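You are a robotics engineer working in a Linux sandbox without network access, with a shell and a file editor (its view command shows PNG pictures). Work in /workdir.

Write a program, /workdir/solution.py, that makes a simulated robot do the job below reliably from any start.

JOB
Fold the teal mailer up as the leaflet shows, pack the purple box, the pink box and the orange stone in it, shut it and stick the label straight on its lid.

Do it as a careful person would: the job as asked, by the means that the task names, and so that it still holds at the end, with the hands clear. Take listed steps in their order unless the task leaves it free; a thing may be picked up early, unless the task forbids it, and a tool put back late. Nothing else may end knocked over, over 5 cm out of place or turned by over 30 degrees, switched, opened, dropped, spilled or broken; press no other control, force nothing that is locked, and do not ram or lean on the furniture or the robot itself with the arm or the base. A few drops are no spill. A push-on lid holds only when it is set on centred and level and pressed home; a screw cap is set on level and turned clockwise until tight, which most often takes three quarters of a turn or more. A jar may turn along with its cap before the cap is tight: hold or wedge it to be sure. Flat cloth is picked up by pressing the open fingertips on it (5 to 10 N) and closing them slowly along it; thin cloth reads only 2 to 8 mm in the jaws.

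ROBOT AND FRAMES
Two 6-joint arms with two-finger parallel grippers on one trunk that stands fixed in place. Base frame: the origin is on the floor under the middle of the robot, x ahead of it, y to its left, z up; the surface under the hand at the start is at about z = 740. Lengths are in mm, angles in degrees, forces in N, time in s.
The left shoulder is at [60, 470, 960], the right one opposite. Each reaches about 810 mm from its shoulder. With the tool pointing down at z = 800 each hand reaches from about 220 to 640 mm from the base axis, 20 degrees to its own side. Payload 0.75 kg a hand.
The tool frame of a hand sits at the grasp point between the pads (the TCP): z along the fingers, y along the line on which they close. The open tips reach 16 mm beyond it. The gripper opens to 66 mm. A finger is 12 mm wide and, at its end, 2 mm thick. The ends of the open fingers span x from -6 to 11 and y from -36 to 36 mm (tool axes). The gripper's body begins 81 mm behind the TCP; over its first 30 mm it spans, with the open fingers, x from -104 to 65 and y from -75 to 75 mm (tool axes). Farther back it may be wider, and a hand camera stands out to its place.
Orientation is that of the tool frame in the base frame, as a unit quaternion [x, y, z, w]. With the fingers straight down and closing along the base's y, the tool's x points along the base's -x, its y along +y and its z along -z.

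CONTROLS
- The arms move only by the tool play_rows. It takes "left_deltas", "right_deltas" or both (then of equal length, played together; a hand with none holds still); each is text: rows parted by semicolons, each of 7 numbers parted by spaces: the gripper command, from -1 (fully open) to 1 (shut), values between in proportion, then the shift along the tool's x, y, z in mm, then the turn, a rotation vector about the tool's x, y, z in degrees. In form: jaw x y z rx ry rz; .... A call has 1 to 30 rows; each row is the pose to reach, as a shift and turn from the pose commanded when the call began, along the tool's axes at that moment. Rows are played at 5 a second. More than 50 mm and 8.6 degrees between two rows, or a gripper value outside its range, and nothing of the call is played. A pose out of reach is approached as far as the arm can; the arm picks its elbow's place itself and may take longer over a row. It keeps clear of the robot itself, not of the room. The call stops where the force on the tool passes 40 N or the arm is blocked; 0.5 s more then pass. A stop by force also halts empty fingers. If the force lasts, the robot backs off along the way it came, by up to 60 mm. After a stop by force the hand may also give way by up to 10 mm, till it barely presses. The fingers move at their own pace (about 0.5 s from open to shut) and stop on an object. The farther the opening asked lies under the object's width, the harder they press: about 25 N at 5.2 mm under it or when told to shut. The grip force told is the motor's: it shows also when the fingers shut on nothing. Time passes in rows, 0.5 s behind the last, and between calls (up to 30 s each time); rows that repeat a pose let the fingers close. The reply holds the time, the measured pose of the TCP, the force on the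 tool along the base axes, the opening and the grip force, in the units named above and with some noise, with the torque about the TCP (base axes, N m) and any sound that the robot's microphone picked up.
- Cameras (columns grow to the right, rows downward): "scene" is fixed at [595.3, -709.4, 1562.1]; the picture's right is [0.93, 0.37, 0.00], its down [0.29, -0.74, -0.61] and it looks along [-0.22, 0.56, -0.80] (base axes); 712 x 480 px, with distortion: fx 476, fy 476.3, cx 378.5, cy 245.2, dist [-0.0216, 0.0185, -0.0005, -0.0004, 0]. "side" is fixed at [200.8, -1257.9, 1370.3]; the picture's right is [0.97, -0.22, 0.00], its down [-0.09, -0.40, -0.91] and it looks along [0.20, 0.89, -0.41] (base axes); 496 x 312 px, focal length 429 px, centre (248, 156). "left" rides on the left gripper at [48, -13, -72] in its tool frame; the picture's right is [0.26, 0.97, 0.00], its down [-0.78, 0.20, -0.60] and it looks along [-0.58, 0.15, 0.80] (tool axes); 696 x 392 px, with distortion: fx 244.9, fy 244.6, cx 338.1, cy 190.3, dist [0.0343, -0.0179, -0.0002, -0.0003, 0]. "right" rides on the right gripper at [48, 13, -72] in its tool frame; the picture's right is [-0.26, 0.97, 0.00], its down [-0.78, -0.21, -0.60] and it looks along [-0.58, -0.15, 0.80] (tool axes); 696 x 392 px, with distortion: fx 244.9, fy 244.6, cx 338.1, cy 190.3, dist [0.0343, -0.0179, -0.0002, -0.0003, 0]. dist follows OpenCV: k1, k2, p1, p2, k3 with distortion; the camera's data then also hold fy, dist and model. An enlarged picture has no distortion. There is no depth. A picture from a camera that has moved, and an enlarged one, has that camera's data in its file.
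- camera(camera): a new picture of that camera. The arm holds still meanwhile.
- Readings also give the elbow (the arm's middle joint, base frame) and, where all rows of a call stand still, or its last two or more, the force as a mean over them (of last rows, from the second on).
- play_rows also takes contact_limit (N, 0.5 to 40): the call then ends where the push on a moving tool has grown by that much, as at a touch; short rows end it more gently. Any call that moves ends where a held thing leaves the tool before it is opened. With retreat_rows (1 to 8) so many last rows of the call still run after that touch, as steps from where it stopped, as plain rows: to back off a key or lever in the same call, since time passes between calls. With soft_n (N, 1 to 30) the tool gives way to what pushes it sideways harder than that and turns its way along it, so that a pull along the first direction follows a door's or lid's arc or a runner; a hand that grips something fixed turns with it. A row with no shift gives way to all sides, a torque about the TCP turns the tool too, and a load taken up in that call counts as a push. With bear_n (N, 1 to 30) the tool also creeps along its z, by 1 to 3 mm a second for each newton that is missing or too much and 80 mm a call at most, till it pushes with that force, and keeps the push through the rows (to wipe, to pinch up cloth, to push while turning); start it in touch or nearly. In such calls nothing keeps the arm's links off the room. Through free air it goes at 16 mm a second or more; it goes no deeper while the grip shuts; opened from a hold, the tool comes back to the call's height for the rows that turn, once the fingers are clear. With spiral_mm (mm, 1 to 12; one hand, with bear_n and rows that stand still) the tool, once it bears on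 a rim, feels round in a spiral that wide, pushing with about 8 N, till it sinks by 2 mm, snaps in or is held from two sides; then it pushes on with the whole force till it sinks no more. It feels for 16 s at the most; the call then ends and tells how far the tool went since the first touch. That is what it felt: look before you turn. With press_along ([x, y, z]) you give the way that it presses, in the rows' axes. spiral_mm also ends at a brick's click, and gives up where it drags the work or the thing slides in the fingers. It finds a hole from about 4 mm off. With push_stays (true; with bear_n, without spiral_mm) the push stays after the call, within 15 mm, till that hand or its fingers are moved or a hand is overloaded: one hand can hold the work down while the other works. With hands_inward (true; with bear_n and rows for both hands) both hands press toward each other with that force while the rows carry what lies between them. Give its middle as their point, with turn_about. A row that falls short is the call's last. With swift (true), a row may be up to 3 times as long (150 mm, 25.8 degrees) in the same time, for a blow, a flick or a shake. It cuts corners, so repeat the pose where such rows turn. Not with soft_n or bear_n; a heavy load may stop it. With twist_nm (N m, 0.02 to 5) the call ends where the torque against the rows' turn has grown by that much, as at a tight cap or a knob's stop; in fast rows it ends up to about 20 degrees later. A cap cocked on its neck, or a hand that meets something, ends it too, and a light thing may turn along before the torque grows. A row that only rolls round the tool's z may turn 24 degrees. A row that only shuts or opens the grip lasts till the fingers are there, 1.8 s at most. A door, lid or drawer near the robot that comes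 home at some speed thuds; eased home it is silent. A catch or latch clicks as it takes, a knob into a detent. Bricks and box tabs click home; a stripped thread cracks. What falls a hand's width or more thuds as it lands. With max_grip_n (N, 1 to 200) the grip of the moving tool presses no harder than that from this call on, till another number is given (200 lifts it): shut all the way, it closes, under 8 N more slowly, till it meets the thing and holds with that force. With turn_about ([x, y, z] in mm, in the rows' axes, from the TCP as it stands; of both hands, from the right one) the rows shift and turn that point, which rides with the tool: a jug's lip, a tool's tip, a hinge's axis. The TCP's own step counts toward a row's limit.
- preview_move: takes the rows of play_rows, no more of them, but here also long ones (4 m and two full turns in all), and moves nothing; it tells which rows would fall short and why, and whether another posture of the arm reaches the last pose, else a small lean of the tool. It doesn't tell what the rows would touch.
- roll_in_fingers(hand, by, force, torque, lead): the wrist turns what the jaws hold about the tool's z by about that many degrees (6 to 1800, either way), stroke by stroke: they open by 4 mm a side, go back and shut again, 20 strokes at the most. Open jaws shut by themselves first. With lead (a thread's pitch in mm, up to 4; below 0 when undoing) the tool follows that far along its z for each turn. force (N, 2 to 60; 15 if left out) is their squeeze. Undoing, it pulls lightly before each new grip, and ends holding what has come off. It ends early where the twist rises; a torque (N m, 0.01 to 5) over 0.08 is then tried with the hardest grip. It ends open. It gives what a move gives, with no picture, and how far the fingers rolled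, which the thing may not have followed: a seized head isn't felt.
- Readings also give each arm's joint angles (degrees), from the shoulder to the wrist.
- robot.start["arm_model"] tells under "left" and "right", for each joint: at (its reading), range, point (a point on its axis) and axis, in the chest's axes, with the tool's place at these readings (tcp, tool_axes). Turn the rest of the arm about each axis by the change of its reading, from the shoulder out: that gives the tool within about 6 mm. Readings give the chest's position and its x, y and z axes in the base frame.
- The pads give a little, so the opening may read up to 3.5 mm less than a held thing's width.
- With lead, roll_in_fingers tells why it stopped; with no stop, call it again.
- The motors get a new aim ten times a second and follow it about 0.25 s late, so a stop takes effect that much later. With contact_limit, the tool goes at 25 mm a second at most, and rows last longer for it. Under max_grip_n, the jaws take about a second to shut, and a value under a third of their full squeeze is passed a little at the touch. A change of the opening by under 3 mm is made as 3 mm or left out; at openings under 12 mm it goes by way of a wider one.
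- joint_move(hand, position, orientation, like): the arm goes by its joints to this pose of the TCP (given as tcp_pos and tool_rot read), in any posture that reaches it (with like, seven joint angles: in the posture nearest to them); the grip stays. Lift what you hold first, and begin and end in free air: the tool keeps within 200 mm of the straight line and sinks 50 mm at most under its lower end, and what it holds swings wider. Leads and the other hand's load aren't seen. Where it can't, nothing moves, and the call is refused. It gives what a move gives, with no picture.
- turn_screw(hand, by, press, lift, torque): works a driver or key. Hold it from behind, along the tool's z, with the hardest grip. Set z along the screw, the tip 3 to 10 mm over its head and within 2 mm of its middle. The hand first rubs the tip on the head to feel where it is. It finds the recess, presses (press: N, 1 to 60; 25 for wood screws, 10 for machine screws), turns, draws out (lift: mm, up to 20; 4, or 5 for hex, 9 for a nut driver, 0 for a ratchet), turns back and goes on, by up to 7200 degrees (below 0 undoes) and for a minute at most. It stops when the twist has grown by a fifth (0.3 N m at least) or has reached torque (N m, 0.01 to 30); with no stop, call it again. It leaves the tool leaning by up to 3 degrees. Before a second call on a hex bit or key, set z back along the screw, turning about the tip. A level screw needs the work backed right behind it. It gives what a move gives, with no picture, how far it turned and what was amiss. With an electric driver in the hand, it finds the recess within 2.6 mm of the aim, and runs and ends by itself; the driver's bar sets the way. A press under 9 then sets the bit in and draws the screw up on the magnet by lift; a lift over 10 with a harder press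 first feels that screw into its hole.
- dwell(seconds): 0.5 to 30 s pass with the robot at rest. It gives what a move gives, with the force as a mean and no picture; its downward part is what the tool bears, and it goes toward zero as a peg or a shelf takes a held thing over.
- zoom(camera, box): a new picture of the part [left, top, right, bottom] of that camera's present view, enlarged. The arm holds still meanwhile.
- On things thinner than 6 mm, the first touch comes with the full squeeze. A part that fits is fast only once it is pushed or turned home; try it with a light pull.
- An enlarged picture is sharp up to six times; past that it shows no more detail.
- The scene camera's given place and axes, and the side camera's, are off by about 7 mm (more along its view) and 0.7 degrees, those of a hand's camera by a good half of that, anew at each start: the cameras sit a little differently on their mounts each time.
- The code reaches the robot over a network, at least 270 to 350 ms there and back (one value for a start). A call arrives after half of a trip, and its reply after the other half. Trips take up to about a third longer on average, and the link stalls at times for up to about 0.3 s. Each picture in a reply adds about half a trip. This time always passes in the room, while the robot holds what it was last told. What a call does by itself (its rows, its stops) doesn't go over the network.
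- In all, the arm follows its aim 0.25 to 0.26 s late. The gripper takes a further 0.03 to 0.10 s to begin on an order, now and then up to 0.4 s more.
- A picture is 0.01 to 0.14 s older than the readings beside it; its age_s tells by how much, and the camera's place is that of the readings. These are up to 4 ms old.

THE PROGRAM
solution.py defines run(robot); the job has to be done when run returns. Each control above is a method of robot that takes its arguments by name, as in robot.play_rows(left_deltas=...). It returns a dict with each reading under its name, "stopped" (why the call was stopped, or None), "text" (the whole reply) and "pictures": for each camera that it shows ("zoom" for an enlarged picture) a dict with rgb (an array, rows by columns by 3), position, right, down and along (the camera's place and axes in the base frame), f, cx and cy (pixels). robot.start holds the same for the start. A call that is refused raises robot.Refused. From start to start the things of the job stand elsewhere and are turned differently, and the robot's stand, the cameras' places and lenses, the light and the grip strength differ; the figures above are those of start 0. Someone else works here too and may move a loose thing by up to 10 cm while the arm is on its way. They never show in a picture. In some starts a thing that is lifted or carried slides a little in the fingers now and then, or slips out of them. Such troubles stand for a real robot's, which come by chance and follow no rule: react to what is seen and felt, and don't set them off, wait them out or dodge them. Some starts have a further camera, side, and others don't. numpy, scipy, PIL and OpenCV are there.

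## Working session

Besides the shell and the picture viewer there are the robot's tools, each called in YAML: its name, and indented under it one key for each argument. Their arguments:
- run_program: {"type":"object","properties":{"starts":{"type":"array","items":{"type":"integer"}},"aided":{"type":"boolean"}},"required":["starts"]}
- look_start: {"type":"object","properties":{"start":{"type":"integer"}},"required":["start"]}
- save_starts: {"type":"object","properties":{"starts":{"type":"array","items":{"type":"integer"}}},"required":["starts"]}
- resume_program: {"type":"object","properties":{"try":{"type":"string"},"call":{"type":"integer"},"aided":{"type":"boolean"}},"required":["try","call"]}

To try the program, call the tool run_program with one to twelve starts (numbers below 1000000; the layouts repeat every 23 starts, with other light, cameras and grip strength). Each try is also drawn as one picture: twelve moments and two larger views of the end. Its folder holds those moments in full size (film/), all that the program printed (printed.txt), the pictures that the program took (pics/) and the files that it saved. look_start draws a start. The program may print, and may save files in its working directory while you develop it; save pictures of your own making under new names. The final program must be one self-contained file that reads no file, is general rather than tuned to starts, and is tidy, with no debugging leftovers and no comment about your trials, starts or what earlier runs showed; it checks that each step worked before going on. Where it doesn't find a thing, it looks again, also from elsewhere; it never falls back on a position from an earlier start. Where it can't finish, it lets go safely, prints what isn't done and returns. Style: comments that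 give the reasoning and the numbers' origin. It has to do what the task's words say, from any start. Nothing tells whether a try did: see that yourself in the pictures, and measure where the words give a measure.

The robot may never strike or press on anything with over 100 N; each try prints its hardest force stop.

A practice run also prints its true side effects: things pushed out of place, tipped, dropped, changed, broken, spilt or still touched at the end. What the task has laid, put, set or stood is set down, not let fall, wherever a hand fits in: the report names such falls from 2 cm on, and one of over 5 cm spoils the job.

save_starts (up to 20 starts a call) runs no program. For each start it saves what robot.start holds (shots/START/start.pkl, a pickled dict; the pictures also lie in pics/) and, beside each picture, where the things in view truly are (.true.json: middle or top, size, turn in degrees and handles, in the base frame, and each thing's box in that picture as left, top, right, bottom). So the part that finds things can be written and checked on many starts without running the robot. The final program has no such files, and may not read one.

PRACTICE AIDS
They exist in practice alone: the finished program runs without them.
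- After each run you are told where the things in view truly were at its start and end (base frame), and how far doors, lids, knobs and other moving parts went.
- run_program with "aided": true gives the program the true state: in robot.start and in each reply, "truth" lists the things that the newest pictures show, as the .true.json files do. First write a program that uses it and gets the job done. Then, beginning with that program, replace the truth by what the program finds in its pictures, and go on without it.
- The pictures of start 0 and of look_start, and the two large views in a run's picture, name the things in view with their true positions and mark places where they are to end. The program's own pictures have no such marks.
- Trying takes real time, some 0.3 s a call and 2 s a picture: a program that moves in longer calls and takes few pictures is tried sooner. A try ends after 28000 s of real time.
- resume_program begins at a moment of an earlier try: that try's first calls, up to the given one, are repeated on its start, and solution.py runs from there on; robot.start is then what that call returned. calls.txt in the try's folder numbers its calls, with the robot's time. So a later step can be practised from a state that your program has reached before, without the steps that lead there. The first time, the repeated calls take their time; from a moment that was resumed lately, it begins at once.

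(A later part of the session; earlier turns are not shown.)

View /workdir/m.png

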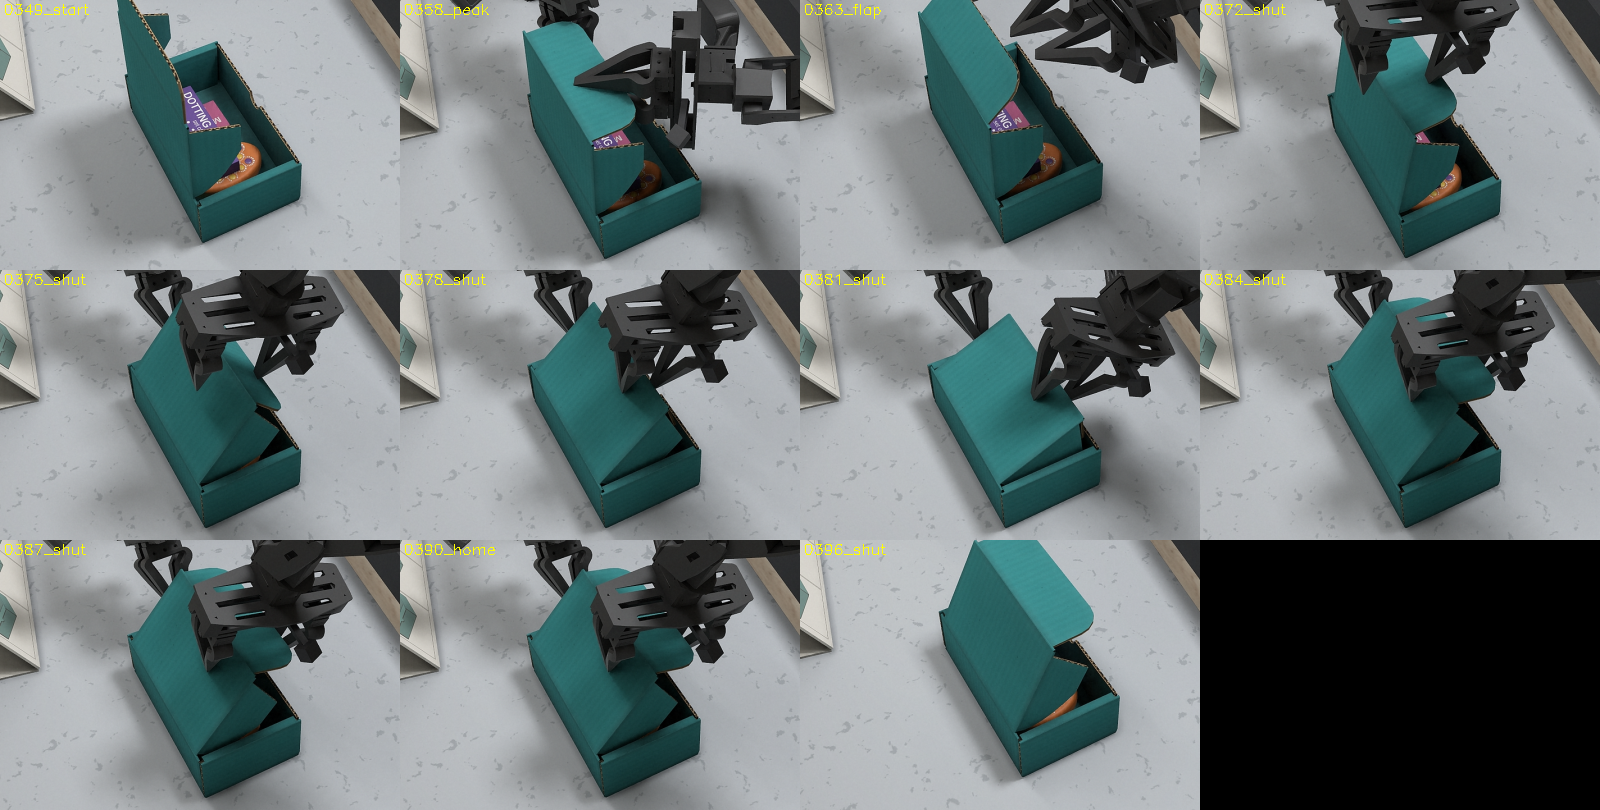

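```bash
cd /workdir && wc -l src/*.py && cat src/a_base.py
```

```text
  376 src/a_base.py
  275 src/b_see.py
  150 src/c_cal.py
  209 src/d_shape.py
  421 src/e_fold.py
   94 src/f_pack.py
  124 src/g_lid.py
  158 src/z_dev.py
 1807 total
import itertools
import re

import cv2
import numpy as np
from scipy.optimize import least_squares
from scipy.spatial import ConvexHull
from scipy.spatial.transform import Rotation

TABLE = 740.0
SIDES = ("left", "right")
UP = np.array([0.0, 0.0, 1.0])


class GiveUp(Exception):
    """A step could not be done, even after trying again."""


# ---------------------------------------------------------------- geometry

def vec(*v):
    return np.array(v, float)


def unit(v):
    v = np.asarray(v, float)
    return v / (np.linalg.norm(v) + 1e-12)


def cross(a, b):
    return np.array([a[1] * b[2] - a[2] * b[1], a[2] * b[0] - a[0] * b[2], a[0] * b[1] - a[1] * b[0]])


def sind(a):
    return np.sin(np.radians(a))


def cosd(a):
    return np.cos(np.radians(a))


def wrap(a, period=360.0):
    return (a + period / 2) % period - period / 2


def turned(v):
    """Rotation matrix of a rotation vector in degrees."""
    return cv2.Rodrigues(np.radians(np.asarray(v, float)))[0]


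def turn_of(R):
    """Rotation vector, in degrees, of a rotation matrix."""
    return Rotation.from_matrix(R).as_rotvec(degrees=True)


def about_z(a):
    return turned([0, 0, a])


def nearest_rotation(M):
    u, _, v = np.linalg.svd(M)
    return u @ v


def tool_axes(z, y):
    """Tool orientation with the fingers along z that close as nearly along y as they can."""
    z = unit(z)
    y = unit(np.asarray(y, float) - z * np.dot(y, z))
    return np.column_stack([cross(y, z), y, z])


def jaw_for(opening):
    return float(np.clip(1 - opening / 33.0, -1, 1))


# ---------------------------------------------------------------- arms

TIP = vec(2.3, 0, 16)            # the middle of the fingertips' ends in the tool frame
JOINTS = [0, 1, 3, 4, 5, 6]      # of the seven angles that are read, the third is a dummy

# What lies between the motors' readings and the true hand, and how large it may be (one sigma):
# joint zeros, play taken up by the load, play taken up by the last motion, the arm's foot
# (shift, turn), and the camera's seat on the hand (shift, turn).
ZERO, LOAD_PLAY, MOVE_PLAY, FOOT, SEAT = slice(0, 6), slice(6, 12), slice(12, 18), slice(18, 24), slice(24, 30)
ERROR_SIGMA = vec(1.5, 1.5, 1.5, 2.5, 3, 3, 0.01, 0.01, 0.01, 0.4, 0.4, 0.4, 0.3, 0.1, 0.1, 0.2, 0.2, 0.2,
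                  10, 10, 10, 0.3, 0.3, 0.5, 4, 4, 4, 0.4, 0.4, 0.4)


# How hard each joint pushes per radian that it is held off its command (N m), from the force readings.
STIFFNESS = vec(60, 270, 260, 20, 70, 20)
# A joint comes to rest this many degrees off its command: SAG for each N m of the arm's weight on it, and
# FRICTION, with 0.06 more for each N m, against its last motion. Fitted to readings after free moves.
SAG = vec(0, 0.134, 0.135, 0.7, 0.4, 0)
FRICTION = vec(0.11, 0.3, 0.25, 0.13, 0.22, 0.17)


class Arm:
    """One arm's kinematics, its calibration, and what was last commanded and read."""

    def __init__(self, side, start):
        self.side = side
        self.sign = 1 if side == "left" else -1
        model = start["arm_model"][side]
        chest = np.array(start["chest position"], float)
        self.home = np.array(model["at"], float)[JOINTS]
        self.points = np.array(model["point"], float)[JOINTS] + chest
        self.axes = np.array([unit(a) for a in np.array(model["axis"], float)[JOINTS]])
        self.limits = np.array(model["range"], float)[JOINTS] + [3, -3]
        self.home_tcp = np.array(model["tcp"], float) + chest
        self.home_axes = nearest_rotation(np.array(model["tool_axes"], float).T)
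        self.error = np.zeros(30)
        self.way = np.zeros(6)                   # the direction in which each joint last moved
        self.extra_lead = np.zeros((2, 6))       # learnt on top of sag and friction, moving down and moving up
        self.q = self.home.copy()
        self.take(start)
        self.command = (self.tcp, self.tcp_axes)
        self.q_command = self.q.copy()
        self.q_aim = self.q.copy()
        self.jaw = jaw_for(self.opening)
        self.lens = vec(48.2, -12.8 * self.sign, -72.3)      # the hand camera in the tool frame
        self.lens_axes = nearest_rotation(np.array([[0.2564, -0.7758, -0.5765], [0.9665, 0.2058, 0.153], [0, -0.5965, 0.8026]]))
        if side == "right":
            self.lens_axes = np.diag([1, -1, 1]) @ self.lens_axes @ np.diag([-1, 1, 1])

    def chain(self, q):
        """TCP, tool axes, and each joint's point and axis."""
        R, t = np.eye(3), np.zeros(3)
        points, axes = np.empty((6, 3)), np.empty((6, 3))
        for i in range(6):
            points[i], axes[i] = R @ self.points[i] + t, R @ self.axes[i]
            R = R @ turned(self.axes[i] * (q[i] - self.home[i]))
            t = points[i] - R @ self.points[i]
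        return R @ self.home_tcp + t, R @ self.home_axes, points, axes

    def load_signs(self, q):
        """Which way the hand's weight pushes each joint (a soft sign of its torque)."""
        tcp, R, points, axes = self.chain(q)
        centre = tcp - 110 * R[:, 2] - 10 * R[:, 0]
        return np.tanh((np.cross(centre - points, -UP) * axes).sum(1) / 12)

    def lead(self, q, way):
        """How far the command has to lie beyond the joint angles q, for joints that move this way."""
        tcp, R, points, axes = self.chain(q)
        # Upper arm, forearm and hand: the last joint that carries each, its weight in N, and its middle.
        parts = ((1, 8, (points[1] + points[2]) / 2), (2, 8, (points[2] + points[4]) / 2), (5, 10, tcp - R @ vec(10, 0, 110)))
        torque = sum((np.cross(middle - points, -UP) * axes).sum(1) * weight / 1000 * (np.arange(6) <= last) for last, weight, middle in parts)
        return way * (FRICTION + 0.06 * np.abs(torque)) - SAG * torque + np.where(way > 0, self.extra_lead[1], self.extra_lead[0])

    def true_pose(self, q, error=None, way=None, load=None):
        e = self.error if error is None else error
        way = self.way if way is None else way
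        load = self.load_signs(q) if load is None else load
        tcp, R = self.chain(q + e[ZERO] + e[LOAD_PLAY] * load - e[MOVE_PLAY] * way)[:2]
        foot = turned(e[FOOT][3:])
        return self.points[0] + foot @ (tcp - self.points[0]) + e[FOOT][:3], foot @ R

    def solve(self, tcp, R, q):
        """Joint angles near q at which the readings would give this pose, and the miss in mm."""
        q = np.array(q, float)
        for _ in range(40):
            t, Q, points, axes = self.chain(q)
            miss = np.r_[tcp - t, 200 * cv2.Rodrigues(R @ Q.T)[0].ravel()]
            if np.abs(miss).max() < 0.05:
                break
            J = np.vstack([np.cross(axes, t - points).T, 200 * axes.T])
            step = np.degrees(np.linalg.solve(J.T @ J + 20 * np.eye(6), J.T @ miss))
            before, q = q, np.clip(q + step * min(1, 20 / np.abs(step).max()), *self.limits.T)
            if np.abs(q - before).max() < 0.002:
                break
        return q, float(np.linalg.norm(miss))

    def solve_true(self, tcp, R, q):
        """Readings near q at which the hand truly has this pose."""
        e = self.error
        foot = turned(e[FOOT][3:])
        tcp = self.points[0] + foot.T @ (tcp - e[FOOT][:3] - self.points[0])
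        q, miss = self.solve(tcp, foot.T @ R, q + e[ZERO])
        return q - e[ZERO] - e[LOAD_PLAY] * self.load_signs(q), miss

    def take(self, reply):
        side = self.side
        self.tcp = np.array(reply[side + "_tcp_pos"], float)
        self.tcp_axes = Rotation.from_quat(reply[side + "_tool_rot"]).as_matrix()
        self.force = np.array(reply[side + "_ft_force"], float)
        self.opening = float(reply[side + "_opening"])
        # The pose is read more finely than the joint angles are.
        q = self.solve(self.tcp, self.tcp_axes, np.array(reply[side + "_joint angles"], float)[JOINTS])[0]
        self.way = np.clip(self.way + (q - self.q) / 0.3 * (np.abs(q - self.q) > 0.06), -1, 1)
        self.q = q

    def camera_pose(self, q, error=None, way=None, load=None):
        seat = (self.error if error is None else error)[SEAT]
        tcp, R = self.true_pose(q, error, way, load)
        return tcp + R @ (self.lens + seat[:3]), R @ turned(seat[3:]) @ self.lens_axes

    def tip(self):
        """Where the point between the fingertips truly is, and the tool's axes."""
        tcp, R = self.true_pose(self.q)
        return tcp + R @ TIP, R

    def aim(self):
        """Where the fingertips were last sent."""
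        tcp, R = self.true_pose(self.q_aim, way=np.zeros(6))
        return tcp + R @ TIP, R

    def posture(self, tip, R, q=None):
        return self.solve_true(tip - R @ TIP, R, self.q if q is None else q)

    def postures(self, stations):
        """Joint angles for many stations at once, in closed form, and the room (mm) left to the arm's limits.

        The shoulder, elbow and wrist bend in one upright plane, and the wrist's three axes meet in a point."""
        tcp, R0, (_, shoulder, elbow, _, wrist, _), _ = self.chain(vec(0, 0, 90, 0, 0, 0))
        a, b = np.linalg.norm(elbow - shoulder), np.linalg.norm(wrist - elbow)
        crook = np.arctan2(*(elbow - shoulder)[::2])
        R = np.array([s[1] for s in stations])
        x, y, h = (np.array([s[0] for s in stations]) - R @ (TIP + R0.T @ (tcp - wrist)) - self.error[FOOT][:3] - shoulder).T
        span = np.sqrt(x * x + y * y + h * h)
        bend = np.arccos(np.clip((span ** 2 - a * a - b * b) / (2 * a * b), -1, 1))
        heading, upper = np.arctan2(y, x), np.arctan2(np.hypot(x, y), h) - np.arctan2(b * np.sin(bend), a + b * np.cos(bend))
        forearm = Rotation.from_euler("ZY", np.c_[heading, upper + bend - np.pi / 2])
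        hand = (forearm.inv() * Rotation.from_matrix(R @ R0.T)).as_euler("XYX")
        mirror = vec(-self.sign, 1, 1, -self.sign, 1, -self.sign)
        q = np.degrees(np.c_[heading, upper - crook, bend + crook, hand]) * mirror - self.error[ZERO]
        # A degree at a joint counts as 3 mm. The wrist must stay bent, or its two rolling joints would spin.
        room = 3 * np.minimum(np.minimum(q - self.limits[:, 0], self.limits[:, 1] - q)[:, [0, 1, 3, 4, 5]].min(1), q[:, 4] - 10)
        return q, np.minimum(room, np.minimum(a + b - 4 - span, span - 170))

    def compliance(self, q):
        """How far the tip moves (mm) and the tool turns (degrees) for each newton on the tip."""
        tcp, R, points, axes = self.chain(q)
        lever = np.cross(axes, tcp + R @ TIP - points)
        bend = lever / 1000 / STIFFNESS[:, None]
        return lever.T @ bend, np.degrees(axes.T @ bend)

    def pushing(self, station, force):
        """The station to aim at so that the tips, held back at this one, push with the force."""
        shift, turn = self.compliance(self.posture(*station[:2], self.q_aim)[0])
        return (station[0] + shift @ force, turned(turn @ force) @ station[1]) + tuple(station[2:])


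class Rig:
    """The robot, moved in true fingertip poses."""

    load = None

    def __init__(self, robot):
        self.robot = robot
        self.arms = {side: Arm(side, robot.start) for side in SIDES}
        self.reply = robot.start

    def call(self, name, **arguments):
        self.reply = getattr(self.robot, name)(**arguments)
        if "left_tcp_pos" in self.reply:
            for arm in self.arms.values():
                arm.take(self.reply)
        return self.reply

    def joint_path(self, arm, stations, step, turn):
        """Joint angles and jaw, row by row, through stations (tip, axes[, jaw]) on straight lines."""
        (tip, R), q, jaw, rows = arm.aim(), arm.q_aim, arm.jaw, []
        for station in stations:
            goal, Q = np.asarray(station[0], float), station[1]
            jaw = station[2] if len(station) > 2 else jaw
            swing = turn_of(R.T @ Q)
            n = max(1, int(np.ceil(max(np.linalg.norm(goal - tip) / step, np.linalg.norm(swing) / turn) - 0.01)))
            for f in np.arange(1, n + 1) / n:
                q, miss = arm.posture(tip + (goal - tip) * f, R @ turned(swing * f), q)
                if miss > 6:
                    raise GiveUp(f"the {arm.side} hand cannot reach {np.round(goal)}")
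                rows.append((q, jaw))
            tip, R = goal, Q
        return rows

    def move(self, left=None, right=None, step=30.0, turn=6.0, settle=0, **options):
        """Lead the fingertips through stations. Returns False where the robot stopped short."""
        paths = {side: self.joint_path(self.arms[side], stations, step, turn)
                 for side, stations in zip(SIDES, (left, right)) if stations}
        done = self.play(paths, **options)
        for _ in range(settle if done else 0):
            off = {side: [path[-1]] for side, path in paths.items() if self.lag(side) > 1.2}
            if not off:
                break
            done = self.play(off, from_reading=True)
        return done

    def anchor(self, side):
        """Rows count from the last command, which no reading tells. In free air a move by the joints sets it anew."""
        arm = self.arms[side]
        tcp, R = arm.command
        like = np.zeros(7)
        like[JOINTS] = arm.q_command
        try:
            self.call("joint_move", hand=side, position=tcp.tolist(), orientation=Rotation.from_matrix(R).as_quat().tolist(), like=like.tolist())
        except self.robot.Refused:
            pass

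    def lag(self, side):
        arm = self.arms[side]
        return float(np.linalg.norm(arm.tip()[0] - arm.aim()[0]))

    def play(self, paths, from_reading=False, free=True, **options):
        """Play joint paths, leading each joint by what its friction will cost."""
        count = max(len(path) for path in paths.values())
        commands, ways = {}, {}
        for side, path in paths.items():
            arm = self.arms[side]
            path = path + [path[-1]] * (count - len(path))
            last = arm.q - arm.error[MOVE_PLAY] * arm.way if from_reading else arm.q_aim
            lead, way, run = arm.q_command - last, np.zeros(6), np.zeros(6)
            commands[side] = []
            for q, jaw in path:
                change = q - last
                moving = np.abs(change) > 0.06
                run = np.where(moving, np.where(np.sign(change) == way, run, 0) + np.abs(change), run)
                way = np.where(moving, np.sign(change), way)
                last = np.where(moving, q, last)
                lead = np.where(moving, arm.lead(q, way) + arm.error[MOVE_PLAY] * way, lead)
                commands[side].append((q, last + lead, jaw))
            ways[side] = way * (run > 1.5)
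        if not self.send(commands, options):
            return False
        for side, way in ways.items() if free else ():
            arm = self.arms[side]
            surprise = np.clip(arm.q_command - arm.q - arm.lead(arm.q, way), -0.5, 0.5)
            arm.extra_lead += 0.12 * surprise * np.array([way < 0, way > 0])
        return True

    def within_limits(self, commands):
        """Rows as (aim, command, jaw, TCP, axes), split where a step would pass 50 mm or 8.6 degrees."""
        rows = {side: [] for side in commands}
        before = {side: (self.arms[side].q_aim, self.arms[side].q_command, *self.arms[side].command) for side in commands}
        for k in range(len(next(iter(commands.values())))):
            parts = 1
            for side in commands:
                tcp, R = self.arms[side].chain(commands[side][k][1])[:2]
                parts = max(parts, np.linalg.norm(tcp - before[side][2]) / 44,
                            np.linalg.norm(turn_of(before[side][3].T @ R)) / 7.6)
            parts = int(np.ceil(parts))
            for side in commands:
                aim, command, jaw = commands[side][k]
                old_aim, old, old_tcp, old_R = before[side]
                tcp, R = self.arms[side].chain(command)[:2]
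                for f in np.arange(1, parts + 1) / parts:
                    rows[side].append((old_aim + f * (aim - old_aim), old + f * (command - old), jaw,
                                       old_tcp + f * (tcp - old_tcp), old_R @ turned(f * turn_of(old_R.T @ R))))
                before[side] = (aim, command, tcp, R)
        return rows

    def send(self, commands, options):
        """Play rows of (aim, command, jaw), 30 at a call. Returns False where the robot stopped short."""
        while any(commands.values()):
            rows = self.within_limits(commands)
            resting = {side: (arm.q_aim, arm.q_command, arm.jaw) for side, arm in self.arms.items() if side not in rows}
            texts = {}
            for side, part in rows.items():
                arm = self.arms[side]
                tcp, R = arm.command
                texts[side + "_deltas"] = "; ".join(
                    " ".join(f"{v:.3f}" for v in np.r_[jaw, R.T @ (p - tcp), turn_of(R.T @ Q)]) for _, _, jaw, p, Q in part[:30])
                arm.q_aim, arm.q_command, arm.jaw, *arm.command = part[:30][-1]
            reply = self.call("play_rows", **texts, **options)
            short = [arm for side, arm in self.arms.items() if reply["stopped"] or f"{side} hand out of reach" in reply["text"]]
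            for arm in short:
                # The robot has set its command back to about where the tool is.
                arm.command, arm.q_command, arm.q_aim = (arm.tcp, arm.tcp_axes), arm.q.copy(), arm.q.copy()
            # Card that slides between half-open jaws counts as a lost load. That is no reason to stop.
            slipped = re.search(r"stopped in row (\d+)[^:]*: the held thing left", reply["text"])
            if short and (self.load or not slipped):
                return False
            if slipped:
                commands = {side: [row[:3] for row in part[min(int(slipped[1]), len(part) - 1):]] for side, part in rows.items()}
                commands.update({side: [row] * len(next(iter(commands.values()))) for side, row in resting.items()})
            else:
                commands = {side: [row[:3] for row in part[30:]] for side, part in rows.items()}
        return True
```

```bash
cd /workdir && cat src/d_shape.py
```

```text
# ---------------------------------------------------------------- keeping the hands clear

class Solid:
    """A convex body, given as rings of four corners each."""

    def __init__(self, rings):
        rings = np.array(rings, float)
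        self.planes = np.unique(ConvexHull(rings.reshape(-1, 3)).equations.round(4), axis=0)
        edges = [(r[k], r[k - 1]) for r in rings for k in range(4)] + [(a[k], b[k]) for a, b in zip(rings, rings[1:]) for k in range(4)]
        self.points = np.unique(np.vstack([np.linspace(a, b, int(np.linalg.norm(b - a) / 22) + 2) for a, b in edges]).round(2), axis=0)

    def distance(self, points):
        return (points @ self.planes[:, :3].T + self.planes[:, 3]).max(1)


def block(middle, axes, size):
    return Solid([[middle + axes @ (vec(a, b, c) * size / 2) for a, b in ((-1, -1), (1, -1), (1, 1), (-1, 1))] for c in (-1, 1)])


class Thing:
    """A block that stands level: its middle, the heading of its first side, and its size."""

    def __init__(self, middle, yaw, size):
        self.middle, self.yaw, self.size = np.array(middle, float), yaw, np.array(size, float)
        self.axes = about_z(yaw)
        self.solid = block(self.middle, self.axes, self.size)

    def gap(self, points):
        """How near the points come, seen from above."""
        return (np.abs((points - self.middle) @ self.axes) - self.size / 2)[:, :2].max(1).min()


def hand_part(*sections):
    """From rectangular sections: depth behind the fingertips, x from, x to, y from, y to."""
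    return Solid([[(x0, y0, -d), (x1, y0, -d), (x1, y1, -d), (x0, y1, -d)] for d, x0, x1, y0, y1 in sections])


# Measured on pictures of the gripper; the origin is the point between the fingertips' ends.
FINGER = hand_part((0, -4.8, 4.9, 0, 2.2), (30, -16, 14, 0, 14), (65, -28, 28, 0, 25), (90, -28, 28, 0, 25))
PALM = (hand_part((88, -32, 28, -75, 75), (125, -32, 28, -75, 75)),       # rail
        hand_part((125, -37, 33, -35, 35), (245, -37, 33, -35, 35)),      # motor and wrist
        hand_part((86, 28, 64, -26, 26), (122, 28, 64, -26, 26)),         # the camera in use
        hand_part((100, -114, -32, -26, 26), (165, -114, -32, -26, 26)))  # the stalk opposite
PALM_POINTS = np.vstack([part.points for part in PALM])


def hand_points(station):
    """Points on the palm and on the fingers of a hand at this station."""
    tip, R, jaw = station
    finger = FINGER.points + (0, 16.5 * (1 - jaw), 0)
    return PALM_POINTS @ R.T + tip, np.vstack([finger, finger * (1, -1, 1)]) @ R.T + tip


def hand_distance(station, points, fingers=True):
    """How near the points come to the hand, or to its palm alone."""
    tip, R, jaw = station
    local = (points - tip) @ R
    local = local[(np.abs(local - (-25, 0, -120)) < (140, 125, 175)).all(1)]
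    if not len(local):
        return 50.0
    parts = [part.distance(local).min() for part in PALM]
    if fingers:
        parts.append(FINGER.distance(np.c_[local[:, 0], np.abs(local[:, 1]) - 16.5 * (1 - jaw), local[:, 2]]).min())
    return min(parts)


def plate_distance(points):
    """The plate that carries the arms ends at x = 175 and is 833 high."""
    return np.maximum(points[:, 0] - 175, points[:, 2] - 833).min()


def surface_samples(name):
    outline = PANELS[name][3]
    grid = np.stack(np.meshgrid(*[np.arange(a + 8, b, 18) for a, b in zip(outline.min(0), outline.max(0))]), -1).reshape(-1, 2)
    grid = grid[inside(outline, grid)]
    return np.vstack([RIMS[name][0][::2], np.c_[grid, np.zeros(len(grid))]])


SURFACES = {name: surface_samples(name) for name in PANELS}


def card_points(mailer, names=PANELS):
    frames = mailer.frames()
    return np.vstack([SURFACES[name] @ frames[name][0].T + frames[name][1] for name in names])


class Surroundings:
    """What a hand has to keep clear of: the table, the robot's own plate, things, card that stands up, the other hand."""

    def __init__(self, things, mailers, touched=(), others=(), load=None):
        self.things, self.others, self.load = things, others, load
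        card = np.unique(np.vstack([card_points(m, [name for name in PANELS if name not in touched or name == "floor"]) for m in mailers]).round(1), axis=0)
        self.points = np.vstack([card[card[:, 2] > TABLE + 8]] + [thing.points for thing in things])

    def clearance(self, station):
        palm, fingers = hand_points(station)
        hand = np.vstack([palm, fingers])
        gaps = [palm[:, 2].min() - TABLE - CARD, plate_distance(hand), hand_distance(station, self.points)]
        gaps += [thing.distance(hand).min() for thing in self.things]
        gaps += [min(hand_distance(other, hand), hand_distance(station, np.vstack(hand_points(other)))) - 4 for other in self.others]
        if self.load:
            tip, R = station[:2]
            gaps += [self.load.distance((self.points - tip) @ R).min(), plate_distance(self.load.points @ R.T + tip)]
            gaps += [thing.distance(self.load.points @ R.T + tip).min() for thing in self.things]
        return min(gaps)


def other_side(side):
    return SIDES[side == "left"]


def some(stations, count=5):
    return [stations[k] for k in np.unique(np.linspace(0, len(stations) - 1, count).round().astype(int))]


class Hands(Eyes):
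    """The robot, choosing among ways to hold its hands and finding paths between them."""

    things = {}          # what stands on the table, by name
    load = None          # what a hand is carrying, about its fingertips

    def station(self, side):
        return self.arms[side].aim() + (self.arms[side].jaw,)

    def go(self, side, stations, **options):
        return self.move(**{side: stations}, **options)

    def around(self, side, touched=(), mailers=None, others=None):
        others = [self.station(other_side(side))] if others is None else others
        things = [thing.solid for name, thing in self.things.items() if name not in touched]
        return Surroundings(things, mailers or [self.mailer], touched, others, self.load)

    def rank(self, side, options, around, count=1, wanted=20):
        """The cheapest of (cost, stations) pairs, once tight reach and clearance are charged for."""
        arm, reached, found = self.arms[side], [], []
        for cost, stations in options:
            q, room = arm.postures(stations)
            # Between stations that are near each other the hand goes straight, so no joint may swing round.
            near = np.linalg.norm(np.diff([s[0] for s in stations], axis=0), axis=1) < 90
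            if room.min() > 0 and np.abs(np.diff(q, axis=0))[near].max(initial=0) < 100:
                reached.append((cost + max(0, 30 - room.min()) ** 2 / 30 + np.abs(q[:, 5]).max() / 60, len(reached), stations, q))
        for cost, _, stations, q in sorted(reached):
            if len(found) >= count and cost >= found[count - 1][0]:
                break
            gap = wanted
            for station, angles in zip(some(stations), some(q)):
                if gap > 3:
                    # The robot shuns its plate by its own readings, which are a little off.
                    tcp, R = arm.chain(angles)[:2]
                    gap = min(gap, around.clearance(station), plate_distance(np.vstack(hand_points((tcp + R @ TIP, R, station[2])))) - 3)
            if gap > 3:
                found = sorted(found + [(cost + (wanted - gap) ** 2 / 6, stations)], key=lambda f: f[0])
        return found[:count]

    def best(self, side, options, around, wanted=20):
        return (self.rank(side, options, around, 1, wanted) or [(np.inf, None)])[0]

    def choose(self, side, options, around, purpose):
        stations = self.best(side, options, around)[1]
        if stations is None:
            raise GiveUp(f"the {side} hand has no room to {purpose}")
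        return stations

    def pair(self, side, options, touched, helps, held, mailers):
        """The cheapest way for one hand to work while the other stays at the last station of a way to help."""
        found = (np.inf, None, None)
        for cost, work in self.rank(side, options, self.around(side, touched, mailers[:1], []), 20):
            if cost < found[0]:
                more, help_ = self.best(other_side(side), helps, self.around(other_side(side), held, mailers, some(work)))
                found = min(found, (cost + more, work, help_), key=lambda f: f[0])
        return found

    def travel(self, side, goal, settle=0):
        """Go from one free place to another by the joints, over whatever stands between."""
        arm, around, start = self.arms[side], self.around(side), self.station(side)
        enough = min(25, around.clearance(start) - 2, around.clearance(goal) - 2)
        paths = []
        for height in (0, 40, 80, 130, 190, 250):
            ends = []
            for tip, R, jaw in (start, goal):
                raised = [(tip + UP * height + unit((arm.points[1] - tip) * (1, 1, 0)) * back, R, jaw) for back in range(0, height + 1, 20)]
                room = arm.postures(raised)[1]
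                ends.append(raised[np.argmax(np.minimum(room, 3))])
            q = arm.postures([start] + ends + [goal])[0]
            rows = []
            for a, b, jaw in zip(q, q[1:], (start[2], goal[2], goal[2])):
                count = int(np.ceil(np.abs((b - a) / (3, 3, 4, 7, 6, 7)).max() + 1e-6))
                rows += [(a + (b - a) * f, jaw) for f in np.arange(1, count + 1) / count]
            poses = [arm.true_pose(q, way=np.zeros(6)) + (jaw,) for q, jaw in rows[::2]]
            paths.append((min(around.clearance((tcp + R @ TIP, R, jaw)) for tcp, R, jaw in poses), rows))
            if paths[-1][0] >= enough:
                break
        rows = max(paths, key=lambda path: path[0])[1]
        rows[-1] = (arm.posture(*goal[:2], rows[-1][0])[0], goal[2])
        done = self.play({side: rows})
        if done and settle and self.lag(side) > 1.2:
            done = self.play({side: rows[-1:]}, from_reading=True)
        return done

    def make_room(self, side, *stations):
        """Send the other hand aside where it is near these stations."""
        other = self.station(other_side(side))
        if min(np.linalg.norm(other[0] - s[0]) for s in stations) < 330:
            self.park(other_side(side))

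    def park(self, side):
        self.travel(side, self.rest(side))
```

```bash
cd /workdir && cat src/e_fold.py
```

```text
# ---------------------------------------------------------------- folding

SHUT, OPEN = 1.0, -1.0
TAGS = {"L": -1, "R": 1}
TAG_OF = {"left": "L", "right": "R"}


def branch(name):
    """A panel with all that hang on it."""
    return [name] + [n for child, (parent, *_) in PANELS.items() if parent == name for n in branch(child)]


def rest_after(peak):
    """The angle that a crease springs back to, as measured on the ears and walls."""
    return 0.56 * (peak - 6.5)


def swung(mailer, name, angle):
    """The mailer at some moments while this crease folds to the angle."""
    return [mailer.folded({name: a}) for a in np.linspace(mailer.angles[name], angle, 8)]


def leaning(out, lean, slant=0.0, roll=0.0):
    """Tool axes: the fingers down and closing along out, the wrist leaning towards out, then slanted round it."""
    return turned(out * slant) @ tool_axes(-UP * cosd(lean) - out * sind(lean), out) @ about_z(roll)


def low_corner(R, width=2.2):
    """How far a fingertip's lowest corner lies under its middle."""
    return 5 * abs(R[2, 0]) + width * abs(R[2, 1])


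def backed(station, distance, jaw=None):
    """The station drawn back along the fingers."""
    return station[0] - distance * station[1][:, 2], station[1], station[2] if jaw is None else jaw


def raised(station, height):
    return (station[0] + UP * height,) + tuple(station[1:])


def carried(station, name, before, after):
    """The station of a hand that holds this panel, once the mailer has moved or folded."""
    (R, t), (Q, u) = before.frames()[name], after.frames()[name]
    return u + Q @ R.T @ (station[0] - t), Q @ R.T @ station[1], SHUT


class Edge:
    """A free edge of the flat blank: the panel that folds, a point of its crease, the way out, and how far the edge is."""

    def __init__(self, mailer, name, along):
        _, crease, out, _ = PANELS[name]
        self.name, self.aside = name, abs(along) * (name == "front")
        self.length = {"front": 57.4, "outer": 121.9}.get(name.split(" ")[0], 49.5)
        self.width = 182 if name == "front" else 54
        self.start = max(mailer.angles[name], np.degrees(13 / self.length))      # where a finger fits under it
        self.crease, self.out = mailer.at(*(crease + along * np.abs(cross(out, UP)))), mailer.axes @ out

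    def way(self, angle):
        return self.out * cosd(angle) + UP * sind(angle)

    def at(self, radius, angle, off=0.0):
        """A point off the panel's outer face."""
        return self.crease + UP * CARD / 2 + radius * self.way(angle) + (CARD / 2 + off) * self.way(angle - 90)


def edges(mailer, name):
    """Places to work on a panel's edge: the middle of an ear's straight end, both sides of the front wall's notch."""
    return [Edge(mailer, name, along) for along in ((-65, -38, 38, 65) if name == "front" else (75,) if "ear" in name else (-25, 0, 25))]


class Folder(Hands):
    # ------------------------------------------------------------ raking up a flat edge

    def rake_ways(self, mailer, name):
        for edge in edges(mailer, name):
            for slant in (0, -10, 10, -20, 20, -30, 30):
                for roll in (0, 180):
                    for tilt in (38, 31):
                        yield edge.aside / 30 + abs(slant) * 0.8 + (38 - tilt), self.rake_stations(edge, slant, roll, tilt)

    @staticmethod
    def rake_stations(edge, slant, roll, tilt):
        def grip(opening, rise):
            """The outer tip on the table just beyond the edge, and the inner one this far above the card."""
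            R = leaning(edge.out, np.degrees(np.arcsin((CARD + rise) / opening)), slant, roll)
            outer = edge.at(edge.length + 4.5, 0) + UP * low_corner(R)
            return outer - R[:, 1] * np.sign(R[:, 1] @ edge.out) * opening / 2, R, jaw_for(opening)

        start, axis = grip(66, 0.3), cross(edge.out, UP)
        closing = [grip(66 - 3.2 * k, rise) for k, rise in enumerate((-0.5, -0.9, -1.2, -1.5, -1.7, -1.9), 1)]
        tip, R, jaw = closing[3]
        return [raised(start, 45), start] + closing + [(edge.crease + turned(axis * tilt) @ (tip - edge.crease), turned(axis * tilt) @ R, jaw)]

    def rake(self, side, name):
        """Pinch a flat panel between a fingertip at its edge and one pressing near its crease, and tip it up."""
        arm = self.arms[side]
        above, start, *closing, end = self.choose(side, self.rake_ways(self.mailer, name), self.around(side), "lift an edge")
        edge, swing = edges(self.mailer, name)[0], turn_of(end[1] @ closing[3][1].T)
        push = -12 * UP - 2.5 * edge.out
        self.travel(side, above)
        self.go(side, [raised(start, 7), start, arm.pushing(start, -3 * UP)], step=5, free=False)
        self.note(side, "down")
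        # The hand levels out as the jaws close, until the inner tip drags the edge against the outer one.
        for station in closing:
            self.go(side, [arm.pushing(station, push)] * 2, free=False, max_grip_n=10)
            if arm.opening > 33 * (1 - station[2]) + 0.8 and self.reply[side + "_gripper_force"] > 7:
                break
        self.note(side, "in")
        hinge = edge.crease + edge.out * (4.5 + min(edge.length - arm.opening, 0)) + UP * CARD
        turns = [turned(unit(swing) * a) for a in np.r_[2, np.linspace(7, np.linalg.norm(swing), 6)]]
        path = [(hinge + Q @ (station[0] - hinge), Q @ station[1], jaw_for(arm.opening - 9)) for Q in turns]
        self.go(side, [arm.pushing(s, -11 * UP) for s in path], turn=8, free=False, max_grip_n=6)
        self.note(side, "up", True)
        # The inner tip comes out of the crease upright, while the outer one swings clear of the edge.
        leave = [arm.pushing(s[:2] + (OPEN,), -2 * UP) for s in path[:2:-1]]
        self.go(side, leave + [raised(backed(path[3], 0, OPEN), h) for h in (6, 50)], turn=8, free=False, max_grip_n=200)
        self.mailer = self.mailer.folded({name: 0.56 * (np.linalg.norm(swing) - 11)})

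    # ------------------------------------------------------------ holding the blank

    def press_ways(self, side, mailer):
        home = unit((self.arms[side].points[1] - mailer.at(0, 0, 0)) * (1, 1, 0))
        leans = [(home, 10)] + [(about_z(heading) @ home, lean) for heading in (0, -35, 35) for lean in (25, 40)]
        for x in (-65, -35, 0, 35, 65):
            for y in (-20, 31):
                for out, lean in leans:
                    for roll in (0, 90, -90):
                        station = (mailer.at(x, y, CARD + 1), leaning(out, lean, 0, roll), SHUT)
                        yield abs(lean - 25) / 5 + abs(x) / 7, [raised(station, 70), station]

    def press(self, side, stations):
        above, station = stations
        self.travel(side, above)
        self.go(side, [raised(station, 8)])
        self.go(side, [station, self.arms[side].pushing(station, -15 * UP)], step=4, free=False)
        self.note(side, "press")

    def lift_off(self, side):
        tip, R = self.arms[side].tip()
        self.go(side, [(tip, R), (tip + UP * 80, R)], free=False)

    def pinch_ways(self, side, mailer, name):
        """Ways to take an upright panel from above, 18 mm under its top edge, with the pads in its plane."""
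        Q = mailer.frames()[name][0]
        normal, down = Q[:, 2], -Q @ PANELS[name][2]
        spots = [(x, -92) for x in (-60, -28, 28, 60)] if name == "front" else [(TAGS[name[-1]] * 122, 84)]
        for spot in spots:
            for slant in (0, -15, 15, -30, 30):
                for roll in (0, 180):
                    station = (mailer.on(name, *spot), turned(normal * slant) @ tool_axes(down, normal) @ about_z(roll), jaw_for(40))
                    yield abs(slant) / 8, [backed(station, 55), station]

    def pinch(self, side, name, work=()):
        around = self.around(side, branch(name), others=some(work, 8) or None)
        return self.take_hold(side, *self.choose(side, self.pinch_ways(side, self.mailer, name), around, "take hold of the blank"))

    def take_hold(self, side, above, station):
        arm = self.arms[side]
        self.travel(side, above)
        self.go(side, [station], step=15, settle=1)
        self.go(side, [station[:2] + (SHUT,)] * 4, max_grip_n=200)
        self.note(side, "pinch")
        return 1.0 < arm.opening < 6

    def bear_down(self, side, force):
        """The arms give 4 mm for each newton sideways, so a hand holds the blank by pressing it on the table."""
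        arm = self.arms[side]
        self.go(side, [arm.pushing(arm.tip() + (arm.jaw,), -force * UP)], step=5, free=False)

    def let_go(self, side, distance=55):
        station = self.arms[side].tip() + (SHUT,)
        self.go(side, [station] + [backed(station, 0, jaw_for(40))] * 2 + [backed(station, distance, jaw_for(40))], step=20)

    def hoisted(self, side, point):
        """The station of a hand on the front wall that tips the blank about the flap's end, so that this point rises 20 mm."""
        tip, R = self.arms[side].tip()
        hinge, Q = self.mailer.at(0, 264, 0), turned(self.mailer.axes[:, 0] * np.degrees(20 / (self.mailer.local(point)[1] - 264)))
        return hinge + Q @ (tip - hinge), Q @ R, SHUT

    # ------------------------------------------------------------ folding a panel that lies on the table

    def sweep_ways(self, mailer, name, peak):
        for edge in edges(mailer, name):
            for lean in (30, 20):
                for slant in (0, -15, 15, -30, 30):
                    for roll in (0, 180):
                        R = leaning(edge.out, lean, slant, roll)
                        yield (30 - lean) / 2 + abs(slant) / 5 + edge.aside / 8, self.sweep_stations(edge, edge.start, peak, R, 50 if lean == 30 else 66)

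    @staticmethod
    def sweep_stations(edge, start, peak, R, opening):
        outward = R[:, 1] * np.sign(R[:, 1] @ edge.out)
        finger = np.degrees(np.arctan2(-R[2, 2], -R[:, 2] @ edge.out))
        lowest = TABLE + 2 + 5 * abs(R[2, 0]) + 2.2 * abs(R[2, 1])

        def station(angle):
            """The edge lies on the outer finger's pad, until the panel stands steeper than the finger and its tip takes over."""
            if angle >= finger:
                tip = edge.at(edge.length - 14, angle)
            else:
                tip = edge.at(edge.length, angle)
                tip = tip + R[:, 2] * min((tip[2] - lowest) / -R[2, 2], np.interp(angle - start, [15, 45], [11, 14]))
            return tip - outward * opening / 2, R, jaw_for(opening)

        arc = [station(a) for a in np.linspace(start, peak, int((peak - start) * edge.length / 500) + 2)]
        outside = (arc[0][0] + 10 * edge.out,) + arc[0][1:]
        return [raised(outside, 50), outside] + arc

    def sweep(self, side, name, peak, stations, holder=None):
        """Set a finger against a panel's edge and push it over to this angle.

        A holder on the front wall first lifts the blank, so that the finger gets under an edge that lies flat."""
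        arm, edge = self.arms[side], edges(self.mailer, name)[0]
        above, outside, *arc = stations
        angles = np.linspace(edge.start, peak, len(arc))
        if holder:
            down = self.arms[holder].tip() + (SHUT,)
            self.go(holder, [self.hoisted(holder, outside[0])], step=12, free=False)
        self.go(side, [raised(outside, 6), outside], step=15)
        arc = [arm.pushing(s, -edge.out * np.interp(a, [15, 40], [edge.width / 60, 0])) for s, a in zip(arc, angles)]
        self.go(side, arc[:1], step=4, free=False)
        self.note(side, "under", True)
        if holder:
            self.go(holder, [down], step=8, free=False)
            self.bear_down(holder, 10)
            self.note(side, "down", True)
        self.go(side, arc[1:], step=12, free=False)
        self.note(side, "peak", True)
        rest = rest_after(peak)
        back = [s for s, a in zip(arc, angles) if a > rest - 600 / edge.length][::-1]
        clear = (back[-1][0] + 22 * edge.way(rest),) + back[-1][1:]
        self.go(side, back[1:] + [clear, raised(clear, 40)], step=15)
        self.mailer = self.mailer.folded({name: rest})

    # ------------------------------------------------------------ folding an ear of the upright front wall

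    def ear_ways(self, mailer, name, peak):
        upright = mailer
        for turn in range(0, 360, 45):
            R = leaning(about_z(turn) @ mailer.axes[:, 0], 0)
            # Where it meets the ear's top edge, the pair of shut fingers is about 22 mm thick.
            arc = [(upright.folded({name: a}).on(name, TAGS[name[-1]] * 131, -82, -12), R, SHUT) for a in np.linspace(-25, peak, 14)]
            yield 0, [raised(arc[0], 50)] + arc

    def turn_ear(self, side, name, peak, stations, holder):
        above, *arc = stations
        self.bear_down(holder, 10)
        self.go(side, arc[:1], step=15)
        self.go(side, arc[1:], step=10, free=False)
        self.note(side, "peak", True)
        rest = rest_after(peak)
        back = arc[:int(len(arc) * (rest + 5) / (peak + 25)) - 1:-1]
        self.go(side, back + [raised(back[-1], 50)], step=15)
        self.mailer = self.mailer.folded({name: rest})

    def fold(self, name, peak):
        """One hand holds the blank while the other bends a crease to this angle."""
        ways, bend = (self.ear_ways, self.turn_ear) if "front ear" in name else (self.sweep_ways, self.sweep)
        by_wall = name != "front" and self.mailer.angles["front"] > 60
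        plans = {}
        for side in SIDES:
            helps = self.pinch_ways(other_side(side), self.mailer, "front") if by_wall else self.press_ways(other_side(side), self.mailer)
            plans[side] = self.pair(side, ways(self.mailer, name, peak), branch(name), list(helps),
                                    ("front",) * by_wall, swung(self.mailer, name, peak))
        side = min(plans, key=lambda side: plans[side][0])
        cost, work, hold = plans[side]
        if work is None:
            raise GiveUp(f"the hands have no room to fold the {name}")
        self.report(side, cost, work, hold)
        self.make_room(side, work[0])
        self.travel(side, work[0])
        if by_wall:
            self.take_hold(other_side(side), *hold)
            # Left to itself the wall sinks back a little each time that it is held.
            upright = self.mailer.folded({"front": 80})
            self.go(other_side(side), [carried(hold[1], "front", self.mailer, upright)], free=False)
        else:
            self.press(other_side(side), hold)
        bend(side, name, peak, work, other_side(side) if by_wall else None)
        (self.let_go if by_wall else self.lift_off)(other_side(side))

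    # ------------------------------------------------------------ raising the back wall, rolling the sides

    def raise_ways(self, mailer, tag):
        """Ways to pinch a back ear and swing the back wall up by it, as far as the hand can lean."""
        name, start = "back ear " + tag, mailer.angles["back"]
        normal = mailer.frames()[name][0][:, 2]
        lid = card_points(mailer, branch("lid"))
        for spot in ((111, 95), (120, 86)):
            for lean in range(-20, 31, 7):
                for roll in (0, 180):
                    R = tool_axes(np.cross(normal, np.cross(normal, turned(mailer.axes[:, 0] * lean) @ UP)), normal) @ about_z(roll)
                    grip = (mailer.on(name, TAGS[tag] * spot[0], spot[1]), R, jaw_for(36))
                    if hand_distance(grip, lid) < 8:
                        continue
                    for end in {min(89, start + gain) for gain in range(30, 71, 6)}:
                        arc = [carried(grip, name, mailer, mailer.folded({"back": start + f * (end - start), name: mailer.angles[name] * (1 - f) + 88 * f}))
                               for f in np.linspace(0, 1, 9)[1:]]
                        yield 2 * max(0, 48 - end) if start < 20 else 2 * (89 - end) + 40 * (end < 89), [backed(grip, 55), grip] + arc

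    def raise_back(self):
        """Hand over hand, as no hand can lean through a right angle. Returns the hand that ends up holding the wall."""
        def plan(side):
            return self.best(side, self.raise_ways(self.mailer, TAG_OF[side]), self.around(side, branch("back")))

        holder = None
        for _ in range(4):
            side = other_side(holder) if holder else min(SIDES, key=lambda side: plan(side)[0])
            above, grip, *arc = self.choose(side, self.raise_ways(self.mailer, TAG_OF[side]), self.around(side, branch("back")), "raise the back wall")
            self.take_hold(side, above, grip)
            if holder:
                self.let_go(holder)
                self.park(holder)
            holder = side
            self.go(side, [self.arms[side].pushing(s, -2 * UP) for s in arc], turn=5, free=False)
            self.note(side, "up", True)
            gain = turn_of(arc[-1][1] @ grip[1].T) @ self.mailer.axes[:, 0]
            self.mailer = self.mailer.folded({"back": self.mailer.angles["back"] + gain})
            if self.mailer.angles["back"] > 86:
                self.bear_down(side, 8)
                return side
        raise GiveUp("the back wall does not come upright")

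    def roll_ways(self, mailer, tag, swing):
        for slant in (16, 10, 24):
            for lean in (12, 4, 20):
                for roll in (0, 180):
                    yield abs(slant - 16) / 4 + abs(lean - 12) / 4, self.roll_stations(mailer, tag, slant, lean, roll, swing)

    @staticmethod
    def roll_stations(mailer, tag, slant, lean, roll, swing):
        """The inner fingertip pushes the side up, over and down inside; the outer one comes down behind the wall.

        With a swing, the outer finger starts that far round towards the front wall. It pushes that wall upright
        just when the side's top closes over the ear, which then keeps it so."""
        s = TAGS[tag]
        out, rear = s * mailer.axes[:, 0], mailer.axes[:, 1]
        along = -25 if swing else 0

        def inner_tip(total, lean, swing, depth=0):
            """Tool axes, the way from the inner to the outer finger, and the inner pad's end with the panel folded by total."""
            R = leaning(out, lean, s * slant) @ about_z(s * swing)
            top = min(0.72 * total, 88)
            normal = out * cosd(total) + UP * sind(total)
            x, z = HALF_X - 7 * sind(top) - 43 * sind(total), 59.5 + 7 * cosd(top) + 43 * cosd(total)
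            reach = (4.85 + 0.35 * depth) * abs(R[:, 0] @ normal) + (2.2 + 0.39 * depth) * max(0, R[:, 1] @ normal)
            return mailer.at(s * x, along, z) + normal * (CARD / 2 + reach), R

        def station(pad, R, opening):
            return pad + R[:, 1] * opening / 2, R @ about_z(roll), jaw_for(opening)

        def to_front(pad, R):
            return station(pad, R, (mailer.local(pad)[1] + 53 + 4.85 * abs(R[:, 0] @ rear)) / -(R[:, 1] @ rear))

        def to_side(pad, R, spare):
            return station(pad, R, min(66, (95 + spare - s * mailer.local(pad)[0]) / (R[:, 1] @ out)))

        # At first the side's edge rides on the finger's back, 14 mm from its end.
        pad, R = inner_tip(0, lean, swing, 14)
        pad = pad - out * 14 * sind(lean)
        stations = [station(pad + 122 * (out * cosd(a) + UP * (sind(a) - 1)), R, 20) for a in np.linspace(mailer.angles["outer " + tag] - 6, 90, 6)]
        stations += [station(*inner_tip(total, lean, swing), opening) for total, opening in ((20, 45), (40, 66), (60, 66), (80, 66), (100, 66))]
        if swing:
            stations += [to_front(*inner_tip(total, lean, swing)) for total in (100, 115)]
            stations += [station(*inner_tip(115, lean, swing * f), 66) for f in (1, 0.67, 0.33)]
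        for total, spare in ((115, 8), (127, 1), (140, 0), (152, 0), (162, 0)):
            stations.append(to_side(*inner_tip(total, np.interp(total, [115, 162], [lean, 4]), 0), spare))
        # Rocking the shut jaws lifts the tabs over the floor, then draws them into their slots.
        stations += [(mailer.at(s * 90, along, 18), leaning(out, lean, s * slant, roll), SHUT) for lean in (4, 8, -4)]
        return [raised(stations[0], 50)] + stations

    def roll(self, side, tag, swing):
        arm = self.arms[side]
        touched = branch("outer " + tag) + ["front ear " + tag, "back ear " + tag, "front"]
        above, *path = self.choose(side, self.roll_ways(self.mailer, tag, swing), self.around(side, touched), "roll a side wall")
        self.travel(side, above)
        self.go(side, path[:1], step=15)
        self.go(side, path[1:-3], step=7, free=False)
        self.note(side, "rolled", True)
        for station in path[-3:]:
            self.go(side, [arm.pushing(station, -8 * UP)] * 4, turn=3, free=False, max_grip_n=200)
            self.note(side, "squeeze", True)
        closed = 6 < arm.opening < 11
        self.let_go(side)
        self.mailer = self.mailer.folded({"front": 88, **{f"{name} {tag}": 90 for name in ("front ear", "back ear", "outer", "top", "inner")}})
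        return closed

    def seat_ways(self, mailer, tag):
        s = TAGS[tag]
        for turn in (90, 60, 120):
            for slant in (8, 16):
                for roll in (0, 180):
                    station = (mailer.at(s * 87.5, -20, 62), leaning(s * mailer.axes[:, 0], 0, s * slant, s * turn + roll), SHUT)
                    yield abs(turn - 90) / 10 + slant / 8, [raised(station, 40), station]

    def seat(self, side, tag):
        """Press the tabs home through the top of the wall."""
        above, station = self.choose(side, self.seat_ways(self.mailer, tag), self.around(side, branch("outer " + tag) + ["front ear " + tag, "back ear " + tag]), "press the tabs home")
        self.travel(side, above)
        self.go(side, [raised(station, 8)], settle=1)
        for force in (10, 20, 30):
            self.go(side, [station, self.arms[side].pushing(station, -force * UP)][force>10:], step=5, free=False)
            self.note(side, "seat", True)
        self.go(side, [station, above], step=10, free=False)

    def wall_ways(self, mailer, tag):
        """Ways to take a finished side wall from above."""
        s = TAGS[tag]
        for along in (-10, -25):
            for slant in (16, 8, 24):
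                for roll in (0, 180):
                    station = (mailer.at(s * 90, along, 36), leaning(s * mailer.axes[:, 0], 0, s * slant, roll), jaw_for(40))
                    yield abs(slant - 16) / 4 + abs(along) / 10, [backed(station, 55), station]

    def hold_wall(self, side, tag):
        touched = branch("outer " + tag) + ["front ear " + tag, "back ear " + tag]
        self.take_hold(side, *self.choose(side, self.wall_ways(self.mailer, tag), self.around(side, touched), "hold a side wall"))
        self.bear_down(side, 10)
```

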